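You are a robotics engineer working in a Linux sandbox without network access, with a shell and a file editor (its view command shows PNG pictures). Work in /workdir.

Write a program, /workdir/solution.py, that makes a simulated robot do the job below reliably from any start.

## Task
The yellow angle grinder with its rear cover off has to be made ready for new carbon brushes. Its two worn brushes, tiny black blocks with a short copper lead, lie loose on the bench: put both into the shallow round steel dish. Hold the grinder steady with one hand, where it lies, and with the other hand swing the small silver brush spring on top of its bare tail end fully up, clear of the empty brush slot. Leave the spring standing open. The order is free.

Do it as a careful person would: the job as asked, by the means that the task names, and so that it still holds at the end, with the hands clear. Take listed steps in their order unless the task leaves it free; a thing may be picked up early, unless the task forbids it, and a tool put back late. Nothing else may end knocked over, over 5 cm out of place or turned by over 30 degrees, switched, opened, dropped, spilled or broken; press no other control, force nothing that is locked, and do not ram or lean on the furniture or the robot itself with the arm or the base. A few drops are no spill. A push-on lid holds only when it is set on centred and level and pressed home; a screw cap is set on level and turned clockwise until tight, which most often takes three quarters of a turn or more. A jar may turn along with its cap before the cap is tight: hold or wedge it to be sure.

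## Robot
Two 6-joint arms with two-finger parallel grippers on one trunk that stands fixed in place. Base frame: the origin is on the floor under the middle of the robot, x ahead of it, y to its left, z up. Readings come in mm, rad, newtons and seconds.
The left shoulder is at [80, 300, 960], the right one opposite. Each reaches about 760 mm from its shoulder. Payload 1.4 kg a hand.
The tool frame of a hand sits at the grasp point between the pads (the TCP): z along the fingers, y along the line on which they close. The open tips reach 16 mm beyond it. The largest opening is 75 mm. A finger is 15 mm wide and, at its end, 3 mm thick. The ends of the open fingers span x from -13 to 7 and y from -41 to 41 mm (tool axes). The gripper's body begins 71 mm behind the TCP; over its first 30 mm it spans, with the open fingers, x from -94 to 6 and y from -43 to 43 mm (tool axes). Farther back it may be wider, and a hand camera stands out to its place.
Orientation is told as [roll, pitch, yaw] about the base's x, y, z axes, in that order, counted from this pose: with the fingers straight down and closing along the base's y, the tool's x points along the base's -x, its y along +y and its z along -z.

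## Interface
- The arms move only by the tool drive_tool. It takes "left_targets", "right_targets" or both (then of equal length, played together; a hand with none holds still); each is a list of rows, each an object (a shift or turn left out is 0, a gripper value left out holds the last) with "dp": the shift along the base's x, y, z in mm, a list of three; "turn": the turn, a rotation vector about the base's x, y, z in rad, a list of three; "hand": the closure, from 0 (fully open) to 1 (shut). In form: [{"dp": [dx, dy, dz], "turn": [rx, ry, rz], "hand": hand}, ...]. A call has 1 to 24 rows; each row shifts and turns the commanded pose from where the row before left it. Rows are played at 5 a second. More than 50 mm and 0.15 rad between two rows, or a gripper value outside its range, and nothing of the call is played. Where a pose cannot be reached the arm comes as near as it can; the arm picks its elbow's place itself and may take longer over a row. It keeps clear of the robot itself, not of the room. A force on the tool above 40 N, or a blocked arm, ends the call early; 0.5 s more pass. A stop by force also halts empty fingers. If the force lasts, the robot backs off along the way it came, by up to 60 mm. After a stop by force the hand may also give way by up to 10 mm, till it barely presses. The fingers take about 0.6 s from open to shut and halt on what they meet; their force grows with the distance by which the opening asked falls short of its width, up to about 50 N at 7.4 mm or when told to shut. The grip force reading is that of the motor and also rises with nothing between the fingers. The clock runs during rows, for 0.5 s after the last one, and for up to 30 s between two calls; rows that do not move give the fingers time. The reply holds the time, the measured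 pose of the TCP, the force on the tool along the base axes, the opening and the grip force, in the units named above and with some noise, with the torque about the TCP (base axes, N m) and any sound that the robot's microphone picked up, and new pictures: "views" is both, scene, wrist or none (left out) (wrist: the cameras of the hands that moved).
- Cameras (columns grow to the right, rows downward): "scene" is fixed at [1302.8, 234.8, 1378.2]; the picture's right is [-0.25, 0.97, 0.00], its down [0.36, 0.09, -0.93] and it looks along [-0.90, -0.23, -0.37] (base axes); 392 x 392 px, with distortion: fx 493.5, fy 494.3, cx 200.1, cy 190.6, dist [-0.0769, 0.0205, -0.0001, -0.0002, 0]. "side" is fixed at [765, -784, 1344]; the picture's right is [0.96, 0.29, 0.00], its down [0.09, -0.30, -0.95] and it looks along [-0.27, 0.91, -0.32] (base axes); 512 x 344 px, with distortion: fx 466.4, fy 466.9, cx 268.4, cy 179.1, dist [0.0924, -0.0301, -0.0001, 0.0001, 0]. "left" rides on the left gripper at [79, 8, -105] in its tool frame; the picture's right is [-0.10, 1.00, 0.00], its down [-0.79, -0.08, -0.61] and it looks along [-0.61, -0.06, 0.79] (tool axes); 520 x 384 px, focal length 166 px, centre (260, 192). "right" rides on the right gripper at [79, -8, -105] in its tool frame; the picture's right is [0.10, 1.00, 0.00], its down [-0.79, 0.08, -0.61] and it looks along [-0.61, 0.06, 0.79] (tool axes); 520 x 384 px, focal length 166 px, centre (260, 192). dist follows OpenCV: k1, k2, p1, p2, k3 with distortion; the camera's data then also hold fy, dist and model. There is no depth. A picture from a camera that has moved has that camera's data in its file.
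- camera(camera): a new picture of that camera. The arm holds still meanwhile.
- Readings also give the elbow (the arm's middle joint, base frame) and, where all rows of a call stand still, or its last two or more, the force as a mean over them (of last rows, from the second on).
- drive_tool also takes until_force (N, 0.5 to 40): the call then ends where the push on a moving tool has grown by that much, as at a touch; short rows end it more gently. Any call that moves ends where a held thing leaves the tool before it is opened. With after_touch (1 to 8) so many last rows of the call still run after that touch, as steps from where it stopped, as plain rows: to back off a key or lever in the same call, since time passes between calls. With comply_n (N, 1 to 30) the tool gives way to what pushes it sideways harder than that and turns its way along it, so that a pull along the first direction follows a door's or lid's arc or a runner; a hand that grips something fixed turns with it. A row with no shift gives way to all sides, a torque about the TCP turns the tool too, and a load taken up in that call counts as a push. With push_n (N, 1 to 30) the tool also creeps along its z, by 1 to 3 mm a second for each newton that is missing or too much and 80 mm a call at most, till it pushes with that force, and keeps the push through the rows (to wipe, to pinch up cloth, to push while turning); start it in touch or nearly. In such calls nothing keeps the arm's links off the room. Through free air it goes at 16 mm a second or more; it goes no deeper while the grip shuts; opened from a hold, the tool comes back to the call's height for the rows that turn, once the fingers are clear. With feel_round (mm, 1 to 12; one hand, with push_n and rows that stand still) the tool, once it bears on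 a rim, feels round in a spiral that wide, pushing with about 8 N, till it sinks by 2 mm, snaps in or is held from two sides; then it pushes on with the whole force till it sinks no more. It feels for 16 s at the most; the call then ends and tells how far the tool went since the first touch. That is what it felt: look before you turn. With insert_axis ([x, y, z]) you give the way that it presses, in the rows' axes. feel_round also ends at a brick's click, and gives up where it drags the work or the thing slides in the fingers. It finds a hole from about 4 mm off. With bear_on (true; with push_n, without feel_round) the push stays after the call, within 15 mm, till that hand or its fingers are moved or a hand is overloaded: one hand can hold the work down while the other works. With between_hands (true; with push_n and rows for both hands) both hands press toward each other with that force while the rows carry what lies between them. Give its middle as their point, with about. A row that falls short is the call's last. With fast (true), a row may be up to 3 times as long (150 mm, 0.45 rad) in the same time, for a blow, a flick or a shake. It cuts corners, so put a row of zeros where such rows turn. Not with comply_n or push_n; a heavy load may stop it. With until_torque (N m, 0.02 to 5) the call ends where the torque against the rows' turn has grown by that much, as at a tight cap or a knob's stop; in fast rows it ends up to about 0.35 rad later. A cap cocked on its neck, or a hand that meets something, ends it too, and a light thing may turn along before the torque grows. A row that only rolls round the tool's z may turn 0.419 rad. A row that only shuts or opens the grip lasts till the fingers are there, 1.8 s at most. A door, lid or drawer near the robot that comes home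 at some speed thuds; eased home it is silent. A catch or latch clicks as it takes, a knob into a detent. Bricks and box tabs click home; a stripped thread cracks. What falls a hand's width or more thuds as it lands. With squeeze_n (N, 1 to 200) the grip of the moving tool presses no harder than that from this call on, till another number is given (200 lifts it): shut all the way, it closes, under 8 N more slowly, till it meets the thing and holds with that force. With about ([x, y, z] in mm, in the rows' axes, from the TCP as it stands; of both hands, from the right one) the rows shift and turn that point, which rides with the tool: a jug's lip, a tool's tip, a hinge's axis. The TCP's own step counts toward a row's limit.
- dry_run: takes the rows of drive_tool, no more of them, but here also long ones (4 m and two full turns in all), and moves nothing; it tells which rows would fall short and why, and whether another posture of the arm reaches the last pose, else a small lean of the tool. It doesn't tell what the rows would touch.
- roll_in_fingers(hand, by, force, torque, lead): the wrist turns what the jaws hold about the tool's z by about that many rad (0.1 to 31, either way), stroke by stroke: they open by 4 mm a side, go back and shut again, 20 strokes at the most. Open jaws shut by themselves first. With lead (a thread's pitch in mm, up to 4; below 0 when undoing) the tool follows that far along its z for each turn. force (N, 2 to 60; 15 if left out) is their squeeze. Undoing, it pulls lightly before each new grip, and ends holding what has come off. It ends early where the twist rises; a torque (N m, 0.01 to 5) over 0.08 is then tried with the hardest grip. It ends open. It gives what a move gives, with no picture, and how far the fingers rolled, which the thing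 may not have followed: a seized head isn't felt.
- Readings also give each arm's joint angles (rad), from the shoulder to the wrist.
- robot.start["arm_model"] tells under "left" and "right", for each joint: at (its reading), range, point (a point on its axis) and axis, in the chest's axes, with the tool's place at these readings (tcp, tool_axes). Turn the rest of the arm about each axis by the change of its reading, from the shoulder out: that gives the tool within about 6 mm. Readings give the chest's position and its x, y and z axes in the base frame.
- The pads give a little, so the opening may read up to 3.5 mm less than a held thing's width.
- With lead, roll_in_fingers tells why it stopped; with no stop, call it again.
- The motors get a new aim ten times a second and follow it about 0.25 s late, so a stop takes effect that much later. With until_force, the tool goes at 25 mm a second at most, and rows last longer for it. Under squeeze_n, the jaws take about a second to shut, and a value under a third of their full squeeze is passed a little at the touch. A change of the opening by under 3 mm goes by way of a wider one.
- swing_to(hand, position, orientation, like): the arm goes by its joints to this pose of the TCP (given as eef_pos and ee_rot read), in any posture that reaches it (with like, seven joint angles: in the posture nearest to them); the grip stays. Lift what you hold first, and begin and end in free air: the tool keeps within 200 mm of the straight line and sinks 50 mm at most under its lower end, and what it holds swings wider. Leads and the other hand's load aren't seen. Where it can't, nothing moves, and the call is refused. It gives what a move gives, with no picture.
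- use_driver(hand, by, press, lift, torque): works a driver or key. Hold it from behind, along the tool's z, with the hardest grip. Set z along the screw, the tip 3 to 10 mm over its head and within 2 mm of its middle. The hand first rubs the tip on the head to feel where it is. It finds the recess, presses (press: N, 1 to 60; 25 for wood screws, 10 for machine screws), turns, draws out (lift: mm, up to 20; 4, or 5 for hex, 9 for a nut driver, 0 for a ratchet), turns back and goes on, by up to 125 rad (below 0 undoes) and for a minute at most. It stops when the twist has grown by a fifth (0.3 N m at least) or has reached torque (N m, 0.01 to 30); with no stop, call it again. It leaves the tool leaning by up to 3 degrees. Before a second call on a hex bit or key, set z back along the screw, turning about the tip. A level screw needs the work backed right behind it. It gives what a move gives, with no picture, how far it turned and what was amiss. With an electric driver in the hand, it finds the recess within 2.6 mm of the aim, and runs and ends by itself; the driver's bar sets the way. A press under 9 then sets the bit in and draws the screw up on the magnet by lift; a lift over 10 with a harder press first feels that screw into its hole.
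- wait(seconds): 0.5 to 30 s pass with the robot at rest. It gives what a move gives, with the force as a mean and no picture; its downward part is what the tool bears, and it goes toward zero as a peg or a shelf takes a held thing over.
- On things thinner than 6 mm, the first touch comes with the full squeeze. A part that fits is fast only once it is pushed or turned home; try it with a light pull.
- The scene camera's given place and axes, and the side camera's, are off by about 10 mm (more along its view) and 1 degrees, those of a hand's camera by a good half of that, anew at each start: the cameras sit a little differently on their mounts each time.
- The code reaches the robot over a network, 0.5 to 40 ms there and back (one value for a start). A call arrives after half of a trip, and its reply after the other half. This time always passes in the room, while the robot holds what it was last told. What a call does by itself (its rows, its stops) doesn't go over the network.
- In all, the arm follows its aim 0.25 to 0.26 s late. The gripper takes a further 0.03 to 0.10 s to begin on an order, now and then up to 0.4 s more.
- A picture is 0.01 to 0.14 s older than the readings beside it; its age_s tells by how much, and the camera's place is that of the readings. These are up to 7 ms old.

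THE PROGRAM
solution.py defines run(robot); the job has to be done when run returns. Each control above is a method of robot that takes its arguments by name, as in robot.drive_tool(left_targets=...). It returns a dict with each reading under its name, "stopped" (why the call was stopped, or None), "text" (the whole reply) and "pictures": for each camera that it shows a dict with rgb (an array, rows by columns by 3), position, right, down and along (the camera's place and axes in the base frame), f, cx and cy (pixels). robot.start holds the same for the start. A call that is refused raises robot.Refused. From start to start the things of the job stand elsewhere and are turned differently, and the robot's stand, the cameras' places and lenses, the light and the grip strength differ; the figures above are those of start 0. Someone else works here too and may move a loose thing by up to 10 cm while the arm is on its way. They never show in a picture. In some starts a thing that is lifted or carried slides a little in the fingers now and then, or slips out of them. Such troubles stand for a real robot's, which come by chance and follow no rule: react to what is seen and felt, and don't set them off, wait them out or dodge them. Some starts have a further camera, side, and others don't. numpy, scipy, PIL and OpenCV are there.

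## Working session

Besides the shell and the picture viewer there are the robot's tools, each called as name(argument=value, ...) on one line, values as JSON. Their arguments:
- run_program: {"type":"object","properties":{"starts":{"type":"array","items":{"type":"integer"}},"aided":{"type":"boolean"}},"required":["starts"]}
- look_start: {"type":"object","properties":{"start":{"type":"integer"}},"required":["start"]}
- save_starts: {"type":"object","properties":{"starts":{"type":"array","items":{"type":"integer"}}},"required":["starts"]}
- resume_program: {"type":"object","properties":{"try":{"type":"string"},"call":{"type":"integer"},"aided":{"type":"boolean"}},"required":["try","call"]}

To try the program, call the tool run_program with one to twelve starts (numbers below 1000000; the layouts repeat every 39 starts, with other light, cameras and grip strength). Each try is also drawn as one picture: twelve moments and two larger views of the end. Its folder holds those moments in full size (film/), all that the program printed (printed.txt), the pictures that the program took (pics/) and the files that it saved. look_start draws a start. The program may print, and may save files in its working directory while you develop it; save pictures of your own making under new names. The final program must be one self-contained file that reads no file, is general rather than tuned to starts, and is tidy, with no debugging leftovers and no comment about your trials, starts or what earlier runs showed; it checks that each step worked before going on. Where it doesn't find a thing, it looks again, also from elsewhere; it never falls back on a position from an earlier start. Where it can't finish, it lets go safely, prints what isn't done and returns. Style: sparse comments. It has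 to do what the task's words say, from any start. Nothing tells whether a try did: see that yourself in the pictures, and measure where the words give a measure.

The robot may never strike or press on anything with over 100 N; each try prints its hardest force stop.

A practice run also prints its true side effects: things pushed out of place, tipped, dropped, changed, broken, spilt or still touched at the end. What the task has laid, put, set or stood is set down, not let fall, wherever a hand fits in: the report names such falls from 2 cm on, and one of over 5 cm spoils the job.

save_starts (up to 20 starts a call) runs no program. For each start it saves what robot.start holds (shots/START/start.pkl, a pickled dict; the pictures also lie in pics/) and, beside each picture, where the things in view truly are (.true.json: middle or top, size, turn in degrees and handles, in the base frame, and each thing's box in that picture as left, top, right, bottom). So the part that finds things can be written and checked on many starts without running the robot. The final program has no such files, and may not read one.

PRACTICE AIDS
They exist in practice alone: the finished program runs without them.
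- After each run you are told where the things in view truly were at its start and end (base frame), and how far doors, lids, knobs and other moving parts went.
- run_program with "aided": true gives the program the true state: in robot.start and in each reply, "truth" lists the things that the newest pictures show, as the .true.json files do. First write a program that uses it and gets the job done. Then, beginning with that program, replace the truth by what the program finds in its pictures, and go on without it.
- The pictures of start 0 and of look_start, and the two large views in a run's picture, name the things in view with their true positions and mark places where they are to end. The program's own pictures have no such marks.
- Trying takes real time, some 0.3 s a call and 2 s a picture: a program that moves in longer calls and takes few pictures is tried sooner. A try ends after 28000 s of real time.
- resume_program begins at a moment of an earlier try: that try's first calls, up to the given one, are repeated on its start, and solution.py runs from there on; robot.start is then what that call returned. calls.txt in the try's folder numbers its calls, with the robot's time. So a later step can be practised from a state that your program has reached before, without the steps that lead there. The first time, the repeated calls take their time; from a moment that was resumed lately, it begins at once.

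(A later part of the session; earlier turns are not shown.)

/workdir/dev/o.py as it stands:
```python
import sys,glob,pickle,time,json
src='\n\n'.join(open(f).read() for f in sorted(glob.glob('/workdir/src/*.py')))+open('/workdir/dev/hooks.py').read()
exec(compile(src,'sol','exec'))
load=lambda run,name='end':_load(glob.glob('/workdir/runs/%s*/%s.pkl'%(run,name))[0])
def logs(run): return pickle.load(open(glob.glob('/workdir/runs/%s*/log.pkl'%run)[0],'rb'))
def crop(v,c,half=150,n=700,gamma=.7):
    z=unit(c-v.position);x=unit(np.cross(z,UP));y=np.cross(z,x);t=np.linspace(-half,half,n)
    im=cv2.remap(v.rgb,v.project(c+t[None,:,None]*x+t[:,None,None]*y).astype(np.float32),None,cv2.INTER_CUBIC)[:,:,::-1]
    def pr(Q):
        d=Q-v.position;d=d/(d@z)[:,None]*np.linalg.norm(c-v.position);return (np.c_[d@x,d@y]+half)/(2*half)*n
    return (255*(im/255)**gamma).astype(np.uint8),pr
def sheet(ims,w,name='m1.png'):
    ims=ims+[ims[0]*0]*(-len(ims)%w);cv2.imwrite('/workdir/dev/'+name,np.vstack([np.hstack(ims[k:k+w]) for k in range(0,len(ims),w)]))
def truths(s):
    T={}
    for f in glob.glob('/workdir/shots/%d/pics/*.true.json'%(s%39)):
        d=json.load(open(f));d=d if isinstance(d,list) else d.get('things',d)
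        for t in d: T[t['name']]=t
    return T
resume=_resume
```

run_program(starts=[872,567,104729,250007,731113,999331])

```text
start 872: the program ran to its end; ended at 821 s after 504 calls; force stops 0; side effects: none; picture: runs/103_start872/film.png
truly, at the start (base frame, mm): worn carbon brush middle [787.0, -50.0, 927.0], turned 13.0 degrees; steel parts dish middle [720.0, 68.0, 941.0], turned 4.0 degrees; used carbon brush middle [700.0, -76.0, 927.0], turned -90.0 degrees; angle grinder middle [581.0, 182.0, 959.0], turned 0.0 degrees; guard clamp lever middle [559.0, 321.0, 955.0], turned to -0.0 degrees (shut 0.0, open 70.0); worn grinding disc middle [580.0, 298.0, 938.0], turned -90.0 degrees; rear cover middle [580.0, -241.0, 950.0], turned 1.0 degrees; disc guard middle [590.0, 269.0, 940.0], turned to -0.0 degrees (shut -40.0, open 40.0); cover screw middle [569.0, -408.0, 923.0], turned -140.0 degrees; spindle lock button middle [570.0, 257.0, 1002.0], slid to -0.0 (shut 0.0, open 4.0); solder spool middle [559.0, 442.0, 938.0], turned -90.0 degrees; grinder switch middle [615.0, 171.0, 963.0], slid to -0.0 (shut 0.0, open 12.0); cross-head screwdriver middle [569.0, -63.0, 928.0], turned -66.0 degrees; grinder cord middle [679.0, -331.0, 929.0]; tape lock slider middle [649.0, 434.0, 937.0], slid to 0.0 (shut 0.0, open 6.0); tape hook middle [653.0, 448.0, 937.0], slid to -0.0 (shut 0.0, open 48.0)
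truly, at the end (base frame, mm): worn carbon brush middle [736.0, 46.0, 941.0], turned -170.0 degrees; steel parts dish middle [720.0, 65.0, 941.0], turned -1.0 degrees; used carbon brush middle [739.0, 39.0, 937.0], turned -66.0 degrees; angle grinder middle [581.0, 182.0, 959.0], turned 1.0 degrees; spindle lock button middle [570.0, 257.0, 1002.0], slid to -0.0 (shut 0.0, open 4.0); guard clamp lever middle [559.0, 321.0, 955.0], turned to -0.0 degrees (shut 0.0, open 70.0); worn grinding disc middle [580.0, 298.0, 938.0], turned -89.0 degrees; rear cover middle [580.0, -240.0, 950.0], turned 3.0 degrees; disc guard middle [590.0, 269.0, 940.0], turned to -0.0 degrees (shut -40.0, open 40.0); solder spool middle [559.0, 442.0, 938.0], turned -90.0 degrees; grinder switch middle [616.0, 171.0, 963.0], slid to -0.0 (shut 0.0, open 12.0); cross-head screwdriver middle [569.0, -62.0, 928.0], turned -67.0 degrees; tape lock slider middle [649.0, 434.0, 937.0], slid to 0.0 (shut 0.0, open 6.0); grinder cord middle [679.0, -330.0, 928.0]; tape hook middle [653.0, 448.0, 937.0], slid to -0.0 (shut 0.0, open 48.0); tape measure middle [685.0, 431.0, 937.0], turned -87.0 degrees
truly, parts that move: guard clamp lever turns from 0 (shut) to 70 (open) degrees: -0 at the start, -0 to -0 on the way, -0 at the end; disc guard turns from -40 (shut) to 40 (open) degrees: -0 at the start, -0 to -0 on the way, -0 at the end; spindle lock button slides from 0 (shut) to 4 (open) mm: -0 at the start, -0 to -0 on the way, -0 at the end; grinder switch slides from 0 (shut) to 12 (open) mm: -0 at the start, -0 to -0 on the way, -0 at the end; tape lock slider slides from 0 (shut) to 6 (open) mm: 0 at the start, 0 to 0 on the way, 0 at the end; tape hook slides from 0 (shut) to 48 (open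) mm: -0 at the start, -0 to -0 on the way, -0 at the end; brush box flap turns from 0 (shut) to 130 (open) degrees: -0 at the start, -0 to -0 on the way, -0 at the end; upper brush spring turns from 0 (shut) to 80 (open) degrees: 0 at the start, 0 to 80 on the way, 80 at the end

start 567: the program ran to its end; ended at 450 s after 300 calls; force stops 0; side effects: none; picture: runs/103_start567/film.png
truly, at the start (base frame, mm): worn carbon brush middle [790.0, -69.0, 927.0], turned -113.0 degrees; steel parts dish middle [715.0, 30.0, 941.0], turned -90.0 degrees; used carbon brush middle [700.0, -126.0, 927.0], turned -90.0 degrees; angle grinder middle [581.0, 132.0, 959.0], turned 0.0 degrees; solder spool middle [559.0, 392.0, 938.0], turned -90.0 degrees; rear cover middle [580.0, -291.0, 950.0], turned 1.0 degrees; worn grinding disc middle [580.0, 248.0, 938.0], turned -90.0 degrees; disc guard middle [590.0, 219.0, 940.0], turned to -0.0 degrees (shut -40.0, open 40.0); spindle lock button middle [570.0, 207.0, 1002.0], slid to -0.0 (shut 0.0, open 4.0); cover screw middle [569.0, -458.0, 923.0], turned -140.0 degrees; cross-head screwdriver middle [569.0, -113.0, 928.0], turned -66.0 degrees; grinder switch middle [615.0, 121.0, 963.0], slid to -0.0 (shut 0.0, open 12.0); grinder cord middle [679.0, -381.0, 929.0]; tape measure middle [685.0, 381.0, 937.0], turned -87.0 degrees; soldering gun middle [637.0, 607.0, 936.0], turned -103.0 degrees; side handle middle [514.0, 610.0, 941.0], turned 172.0 degrees
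truly, at the end (base frame, mm): worn carbon brush middle [708.0, 22.0, 937.0], turned -129.0 degrees; steel parts dish middle [716.0, 30.0, 941.0], turned -90.0 degrees; used carbon brush middle [711.0, 65.0, 937.0], turned 17.0 degrees; angle grinder middle [581.0, 132.0, 959.0], turned 0.0 degrees; spindle lock button middle [570.0, 207.0, 1002.0], slid to -0.0 (shut 0.0, open 4.0); guard clamp lever middle [560.0, 271.0, 955.0], turned to -0.0 degrees (shut 0.0, open 70.0); rear cover middle [585.0, -294.0, 950.0], turned 5.0 degrees; solder spool middle [559.0, 392.0, 938.0], turned -90.0 degrees; worn grinding disc middle [580.0, 247.0, 938.0], turned -90.0 degrees; disc guard middle [590.0, 218.0, 940.0], turned to 0.0 degrees (shut -40.0, open 40.0); cross-head screwdriver middle [570.0, -112.0, 928.0], turned -67.0 degrees; cover screw middle [569.0, -458.0, 923.0], turned -140.0 degrees; tape lock slider middle [649.0, 384.0, 937.0], slid to 0.0 (shut 0.0, open 6.0); tape hook middle [653.0, 398.0, 937.0], slid to -0.0 (shut 0.0, open 48.0); grinder switch middle [615.0, 120.0, 963.0], slid to -0.0 (shut 0.0, open 12.0); grinder cord middle [681.0, -379.0, 928.0]
truly, parts that move: disc guard turns from -40 (shut) to 40 (open) degrees: -0 at the start, -0 to -0 on the way, 0 at the end; spindle lock button slides from 0 (shut) to 4 (open) mm: -0 at the start, -0 to -0 on the way, -0 at the end; grinder switch slides from 0 (shut) to 12 (open) mm: -0 at the start, -0 to -0 on the way, -0 at the end; guard clamp lever turns from 0 (shut) to 70 (open) degrees: -0 at the start, -0 to -0 on the way, -0 at the end; tape lock slider slides from 0 (shut) to 6 (open) mm: 0 at the start, 0 to 0 on the way, 0 at the end; tape hook slides from 0 (shut) to 48 (open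) mm: -0 at the start, -0 to -0 on the way, -0 at the end; brush box flap turns from 0 (shut) to 130 (open) degrees: -0 at the start, -0 to -0 on the way, -0 at the end; upper brush spring turns from 0 (shut) to 80 (open) degrees: 0 at the start, 0 to 80 on the way, 80 at the end

start 104729: the program ran to its end; ended at 607 s after 378 calls; force stops 0; side effects: none; picture: runs/103_start104729/film.png
truly, at the start (base frame, mm): worn carbon brush middle [787.0, -50.0, 927.0], turned 13.0 degrees; steel parts dish middle [720.0, 68.0, 941.0], turned 4.0 degrees; used carbon brush middle [700.0, -76.0, 927.0], turned -90.0 degrees; angle grinder middle [581.0, 182.0, 959.0], turned 0.0 degrees; guard clamp lever middle [559.0, 321.0, 955.0], turned to -0.0 degrees (shut 0.0, open 70.0); worn grinding disc middle [580.0, 298.0, 938.0], turned -90.0 degrees; rear cover middle [580.0, -241.0, 950.0], turned 1.0 degrees; disc guard middle [590.0, 269.0, 940.0], turned to -0.0 degrees (shut -40.0, open 40.0); cover screw middle [569.0, -408.0, 923.0], turned -140.0 degrees; spindle lock button middle [570.0, 257.0, 1002.0], slid to -0.0 (shut 0.0, open 4.0); solder spool middle [559.0, 442.0, 938.0], turned -90.0 degrees; grinder switch middle [615.0, 171.0, 963.0], slid to -0.0 (shut 0.0, open 12.0); cross-head screwdriver middle [569.0, -63.0, 928.0], turned -66.0 degrees; grinder cord middle [679.0, -331.0, 929.0]; tape lock slider middle [649.0, 434.0, 937.0], slid to 0.0 (shut 0.0, open 6.0); tape hook middle [653.0, 448.0, 937.0], slid to -0.0 (shut 0.0, open 48.0)
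truly, at the end (base frame, mm): worn carbon brush middle [742.0, 25.0, 938.0], turned 40.0 degrees; steel parts dish middle [720.0, 67.0, 941.0], turned 2.0 degrees; used carbon brush middle [695.0, 103.0, 937.0], turned 50.0 degrees; angle grinder middle [581.0, 183.0, 959.0], turned 0.0 degrees; spindle lock button middle [570.0, 257.0, 1002.0], slid to -0.0 (shut 0.0, open 4.0); guard clamp lever middle [559.0, 321.0, 955.0], turned to -0.0 degrees (shut 0.0, open 70.0); rear cover middle [580.0, -240.0, 950.0], turned 3.0 degrees; worn grinding disc middle [580.0, 298.0, 938.0], turned -90.0 degrees; disc guard middle [590.0, 269.0, 940.0], turned to 0.0 degrees (shut -40.0, open 40.0); solder spool middle [559.0, 442.0, 938.0], turned -90.0 degrees; grinder switch middle [616.0, 171.0, 963.0], slid to -0.0 (shut 0.0, open 12.0); cross-head screwdriver middle [569.0, -62.0, 928.0], turned -67.0 degrees; grinder cord middle [679.0, -330.0, 928.0]; tape lock slider middle [649.0, 434.0, 937.0], slid to 0.0 (shut 0.0, open 6.0); tape hook middle [653.0, 448.0, 937.0], slid to -0.0 (shut 0.0, open 48.0); tape measure middle [685.0, 431.0, 937.0], turned -87.0 degrees
truly, parts that move: guard clamp lever turns from 0 (shut) to 70 (open) degrees: -0 at the start, -0 to -0 on the way, -0 at the end; disc guard turns from -40 (shut) to 40 (open) degrees: -0 at the start, -0 to -0 on the way, 0 at the end; spindle lock button slides from 0 (shut) to 4 (open) mm: -0 at the start, -0 to -0 on the way, -0 at the end; grinder switch slides from 0 (shut) to 12 (open) mm: -0 at the start, -0 to -0 on the way, -0 at the end; tape lock slider slides from 0 (shut) to 6 (open) mm: 0 at the start, 0 to 0 on the way, 0 at the end; tape hook slides from 0 (shut) to 48 (open) mm: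 -0 at the start, -0 to -0 on the way, -0 at the end; brush box flap turns from 0 (shut) to 130 (open) degrees: -0 at the start, -0 to -0 on the way, -0 at the end; upper brush spring turns from 0 (shut) to 80 (open) degrees: 0 at the start, 0 to 80 on the way, 80 at the end

start 250007: the program ran to its end; ended at 550 s after 383 calls; force stops 0; side effects: none; picture: runs/103_start250007/film.png
truly, at the start (base frame, mm): worn carbon brush middle [609.0, -133.0, 927.0], turned 66.0 degrees; steel parts dish middle [665.0, 30.0, 941.0], turned -90.0 degrees; used carbon brush middle [650.0, -126.0, 927.0], turned -90.0 degrees; angle grinder middle [531.0, 132.0, 959.0], turned 0.0 degrees; solder spool middle [509.0, 392.0, 938.0], turned -90.0 degrees; rear cover middle [530.0, -291.0, 950.0], turned 1.0 degrees; worn grinding disc middle [530.0, 248.0, 938.0], turned -90.0 degrees; disc guard middle [540.0, 219.0, 940.0], turned to -0.0 degrees (shut -40.0, open 40.0); spindle lock button middle [520.0, 207.0, 1002.0], slid to -0.0 (shut 0.0, open 4.0); cover screw middle [519.0, -458.0, 923.0], turned -140.0 degrees; cross-head screwdriver middle [519.0, -113.0, 928.0], turned -66.0 degrees; grinder switch middle [565.0, 121.0, 963.0], slid to -0.0 (shut 0.0, open 12.0); grinder cord middle [629.0, -381.0, 929.0]; tape measure middle [635.0, 381.0, 937.0], turned -87.0 degrees; side handle middle [464.0, 610.0, 941.0], turned 172.0 degrees; soldering gun middle [587.0, 607.0, 936.0], turned -103.0 degrees
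truly, at the end (base frame, mm): worn carbon brush middle [636.0, 30.0, 939.0], turned 25.0 degrees; steel parts dish middle [665.0, 30.0, 941.0], turned -90.0 degrees; used carbon brush middle [677.0, 37.0, 941.0], turned -118.0 degrees; angle grinder middle [531.0, 132.0, 959.0], turned 0.0 degrees; spindle lock button middle [520.0, 207.0, 1002.0], slid to -0.0 (shut 0.0, open 4.0); guard clamp lever middle [509.0, 271.0, 955.0], turned to -0.0 degrees (shut 0.0, open 70.0); rear cover middle [530.0, -290.0, 950.0], turned 3.0 degrees; worn grinding disc middle [530.0, 247.0, 938.0], turned -90.0 degrees; solder spool middle [509.0, 392.0, 938.0], turned -90.0 degrees; disc guard middle [540.0, 218.0, 940.0], turned to 0.0 degrees (shut -40.0, open 40.0); cross-head screwdriver middle [519.0, -112.0, 928.0], turned -67.0 degrees; tape lock slider middle [599.0, 384.0, 937.0], slid to 0.0 (shut 0.0, open 6.0); tape hook middle [603.0, 398.0, 937.0], slid to -0.0 (shut 0.0, open 48.0); grinder switch middle [565.0, 121.0, 963.0], slid to -0.0 (shut 0.0, open 12.0); grinder cord middle [629.0, -380.0, 928.0]; tape measure middle [635.0, 381.0, 937.0], turned -87.0 degrees
truly, parts that move: disc guard turns from -40 (shut) to 40 (open) degrees: -0 at the start, -0 to -0 on the way, 0 at the end; spindle lock button slides from 0 (shut) to 4 (open) mm: -0 at the start, -0 to -0 on the way, -0 at the end; grinder switch slides from 0 (shut) to 12 (open) mm: -0 at the start, -0 to -0 on the way, -0 at the end; guard clamp lever turns from 0 (shut) to 70 (open) degrees: -0 at the start, -0 to -0 on the way, -0 at the end; tape lock slider slides from 0 (shut) to 6 (open) mm: 0 at the start, 0 to 0 on the way, 0 at the end; tape hook slides from 0 (shut) to 48 (open)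 mm: -0 at the start, -0 to -0 on the way, -0 at the end; brush box flap turns from 0 (shut) to 130 (open) degrees: -0 at the start, -0 to -0 on the way, -0 at the end; spare switch rocker turns from -10 (shut) to 10 (open) degrees: -10 at the start, -10 to -10 on the way, -10 at the end

start 731113: the program ran to its end; ended at 427 s after 290 calls; force stops 0; side effects: none; picture: runs/103_start731113/film.png
truly, at the start (base frame, mm): worn carbon brush middle [602.0, -179.0, 927.0], turned -84.0 degrees; steel parts dish middle [670.0, -12.0, 941.0], turned 0.0 degrees; used carbon brush middle [650.0, -126.0, 927.0], turned -90.0 degrees; angle grinder middle [531.0, 132.0, 959.0], turned 0.0 degrees; solder spool middle [509.0, 392.0, 938.0], turned -90.0 degrees; rear cover middle [530.0, -291.0, 950.0], turned 1.0 degrees; worn grinding disc middle [530.0, 248.0, 938.0], turned -90.0 degrees; disc guard middle [540.0, 219.0, 940.0], turned to -0.0 degrees (shut -40.0, open 40.0); spindle lock button middle [520.0, 207.0, 1002.0], slid to -0.0 (shut 0.0, open 4.0); cover screw middle [519.0, -458.0, 923.0], turned -140.0 degrees; cross-head screwdriver middle [519.0, -113.0, 928.0], turned -66.0 degrees; grinder switch middle [565.0, 121.0, 963.0], slid to -0.0 (shut 0.0, open 12.0); grinder cord middle [629.0, -381.0, 929.0]; tape measure middle [635.0, 381.0, 937.0], turned -87.0 degrees; side handle middle [464.0, 610.0, 941.0], turned 172.0 degrees; soldering gun middle [587.0, 607.0, 936.0], turned -103.0 degrees
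truly, at the end (base frame, mm): worn carbon brush middle [695.0, -14.0, 938.0], turned -8.0 degrees; steel parts dish middle [670.0, -12.0, 941.0], turned 0.0 degrees; used carbon brush middle [668.0, -7.0, 937.0], turned -180.0 degrees; angle grinder middle [531.0, 132.0, 959.0], turned 1.0 degrees; spindle lock button middle [520.0, 207.0, 1002.0], slid to -0.0 (shut 0.0, open 4.0); guard clamp lever middle [509.0, 271.0, 955.0], turned to -0.0 degrees (shut 0.0, open 70.0); rear cover middle [530.0, -290.0, 950.0], turned 2.0 degrees; worn grinding disc middle [530.0, 247.0, 938.0], turned -89.0 degrees; solder spool middle [509.0, 392.0, 938.0], turned -90.0 degrees; disc guard middle [540.0, 219.0, 940.0], turned to -0.0 degrees (shut -40.0, open 40.0); cross-head screwdriver middle [519.0, -112.0, 928.0], turned -67.0 degrees; tape lock slider middle [599.0, 384.0, 937.0], slid to 0.0 (shut 0.0, open 6.0); tape hook middle [603.0, 398.0, 937.0], slid to -0.0 (shut 0.0, open 48.0); grinder switch middle [566.0, 121.0, 963.0], slid to -0.0 (shut 0.0, open 12.0); grinder cord middle [629.0, -380.0, 928.0]; tape measure middle [635.0, 381.0, 937.0], turned -87.0 degrees
truly, parts that move: disc guard turns from -40 (shut) to 40 (open) degrees: -0 at the start, -0 to -0 on the way, -0 at the end; spindle lock button slides from 0 (shut) to 4 (open) mm: -0 at the start, -0 to -0 on the way, -0 at the end; grinder switch slides from 0 (shut) to 12 (open) mm: -0 at the start, -0 to -0 on the way, -0 at the end; guard clamp lever turns from 0 (shut) to 70 (open) degrees: -0 at the start, -0 to -0 on the way, -0 at the end; tape lock slider slides from 0 (shut) to 6 (open) mm: 0 at the start, 0 to 0 on the way, 0 at the end; tape hook slides from 0 (shut) to 48 (open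) mm: -0 at the start, -0 to -0 on the way, -0 at the end; brush box flap turns from 0 (shut) to 130 (open) degrees: -0 at the start, -0 to -0 on the way, -0 at the end; spare switch rocker turns from -10 (shut) to 10 (open) degrees: -10 at the start, -10 to -10 on the way, -10 at the end

start 999331: the program ran to its end; ended at 437 s after 288 calls; force stops 0; side effects: none; picture: runs/103_start999331/film.png
truly, at the start (base frame, mm): worn carbon brush middle [723.0, -206.0, 927.0], turned -64.0 degrees; steel parts dish middle [669.0, -60.0, 941.0], turned -178.0 degrees; used carbon brush middle [650.0, -226.0, 927.0], turned -90.0 degrees; angle grinder middle [531.0, 32.0, 959.0], turned 0.0 degrees; solder spool middle [509.0, 292.0, 938.0], turned -90.0 degrees; cross-head screwdriver middle [519.0, -213.0, 928.0], turned -66.0 degrees; rear cover middle [530.0, -391.0, 950.0], turned 1.0 degrees; guard clamp lever middle [509.0, 171.0, 955.0], turned to -0.0 degrees (shut 0.0, open 70.0); side handle middle [464.0, 510.0, 941.0], turned 172.0 degrees; worn grinding disc middle [530.0, 148.0, 938.0], turned -90.0 degrees; soldering gun middle [587.0, 507.0, 936.0], turned -103.0 degrees; disc guard middle [540.0, 119.0, 940.0], turned to -0.0 degrees (shut -40.0, open 40.0); tape hook middle [603.0, 298.0, 937.0], slid to -0.0 (shut 0.0, open 48.0); spindle lock button middle [520.0, 107.0, 1002.0], slid to -0.0 (shut 0.0, open 4.0); tape measure middle [635.0, 281.0, 937.0], turned -87.0 degrees; cover screw middle [519.0, -558.0, 923.0], turned -140.0 degrees
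truly, at the end (base frame, mm): worn carbon brush middle [682.0, -28.0, 941.0], turned -84.0 degrees; steel parts dish middle [669.0, -60.0, 941.0], turned -178.0 degrees; used carbon brush middle [659.0, -56.0, 941.0], turned -66.0 degrees; angle grinder middle [531.0, 32.0, 959.0], turned 1.0 degrees; upper brush spring middle [543.0, -39.0, 973.0], turned to 80.0 degrees (shut 0.0, open 80.0); solder spool middle [509.0, 292.0, 938.0], turned -90.0 degrees; rear cover middle [530.0, -390.0, 950.0], turned 3.0 degrees; cross-head screwdriver middle [519.0, -212.0, 928.0], turned -67.0 degrees; guard clamp lever middle [509.0, 171.0, 955.0], turned to -0.0 degrees (shut 0.0, open 70.0); tape lock slider middle [599.0, 284.0, 937.0], slid to 0.0 (shut 0.0, open 6.0); spindle lock button middle [520.0, 107.0, 1002.0], slid to -0.0 (shut 0.0, open 4.0); tape hook middle [603.0, 298.0, 937.0], slid to -0.0 (shut 0.0, open 48.0); soldering gun middle [587.0, 507.0, 936.0], turned -103.0 degrees; worn grinding disc middle [530.0, 147.0, 938.0], turned -90.0 degrees; side handle middle [464.0, 510.0, 941.0], turned 172.0 degrees; tape measure middle [635.0, 281.0, 937.0], turned -87.0 degrees
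truly, parts that move: guard clamp lever turns from 0 (shut) to 70 (open) degrees: -0 at the start, -0 to -0 on the way, -0 at the end; disc guard turns from -40 (shut) to 40 (open) degrees: -0 at the start, -0 to -0 on the way, 0 at the end; tape hook slides from 0 (shut) to 48 (open) mm: -0 at the start, -0 to -0 on the way, -0 at the end; spindle lock button slides from 0 (shut) to 4 (open) mm: -0 at the start, -0 to -0 on the way, -0 at the end; grinder switch slides from 0 (shut) to 12 (open) mm: -0 at the start, -0 to -0 on the way, -0 at the end; tape lock slider slides from 0 (shut) to 6 (open) mm: 0 at the start, 0 to 0 on the way, 0 at the end; spare switch rocker turns from -10 (shut) to 10 (open) degrees: -10 at the start, -10 to -10 on the way, -10 at the end; brush box flap turns from 0 (shut) to 130 (open) degrees: -0 at the start, -0 to -0 on the way, -0 at the end
```

```bash
cd /workdir && python dev/verf.py 102 103 | cut -c1-20; cat runs/10[23]*/printed.txt
```

```text
102_start394 [(np.fl
102_start395 [(np.fl
102_start396 [(np.fl
102_start397 [(np.fl
102_start398 [(np.fl
102_start399 [(np.fl
103_start104729 [(np
103_start250007 [(np
103_start567 [(np.fl
103_start731113 [(np
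103_start872 [(np.fl
103_start999331 [(np
```

View /workdir/dev/m1.png

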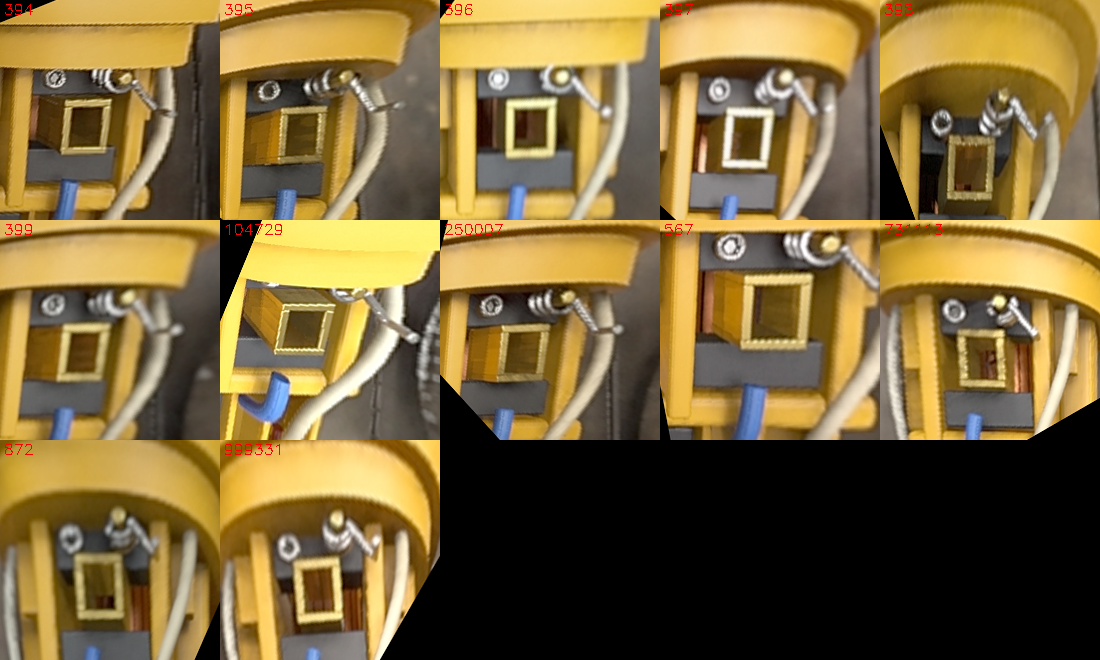

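View /workdir/runs/103_start872/film.png

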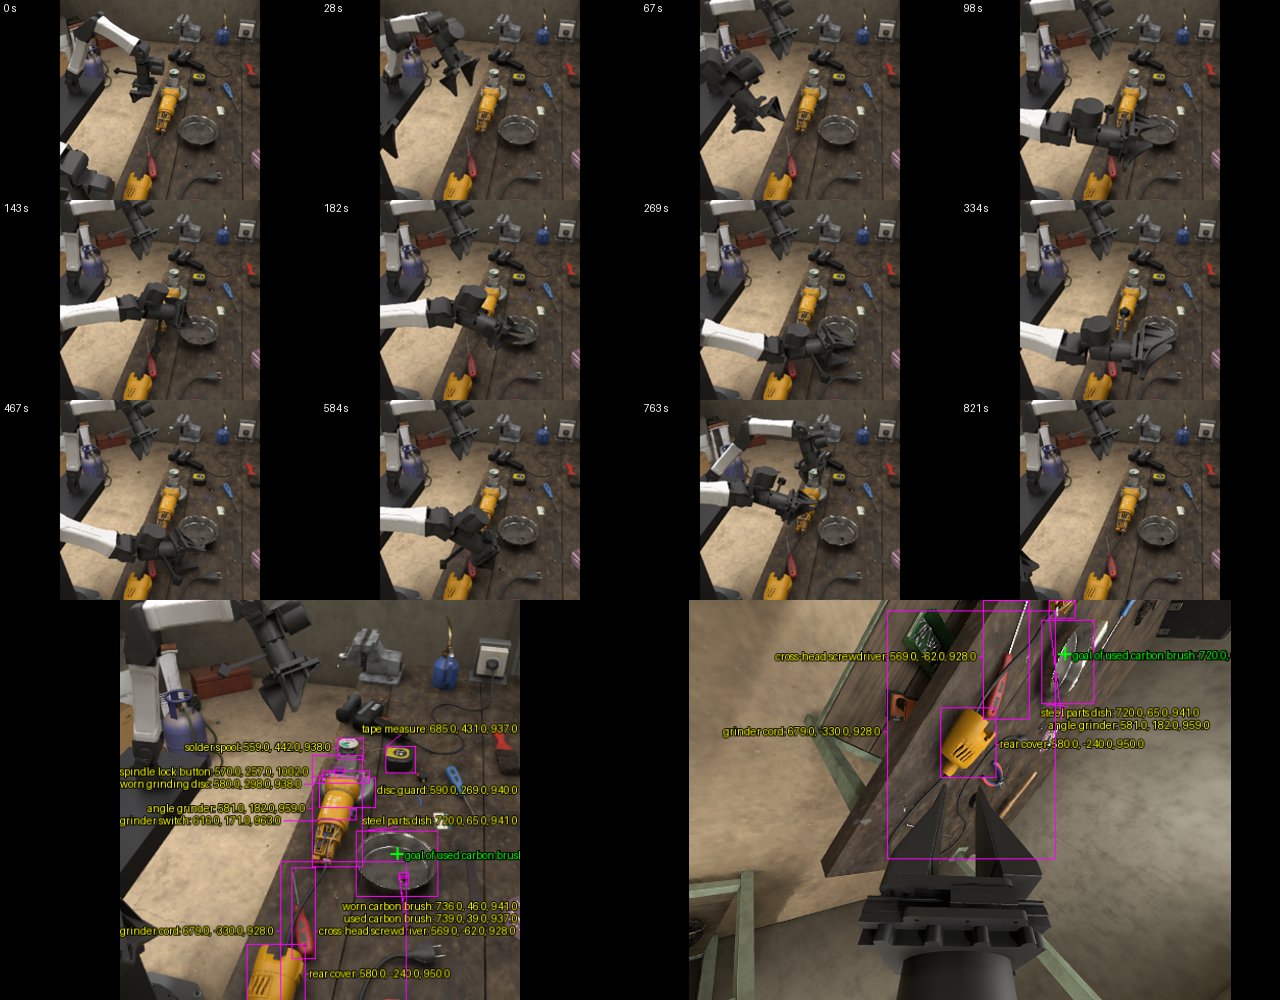

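```bash
cd /workdir && for d in runs/10[23]*; do cmp -s $d/solution.py solution.py && echo -n "same " || echo -n "DIFF "; done; echo; grep -c "dbg\|pickle\|truth" solution.py; grep -n "open(" solution.py; ls runs/103_start872
```

```text
same same same same same same same same same same same same 
0
calls.txt
film
film.png
pics
printed.txt
solution.py
```

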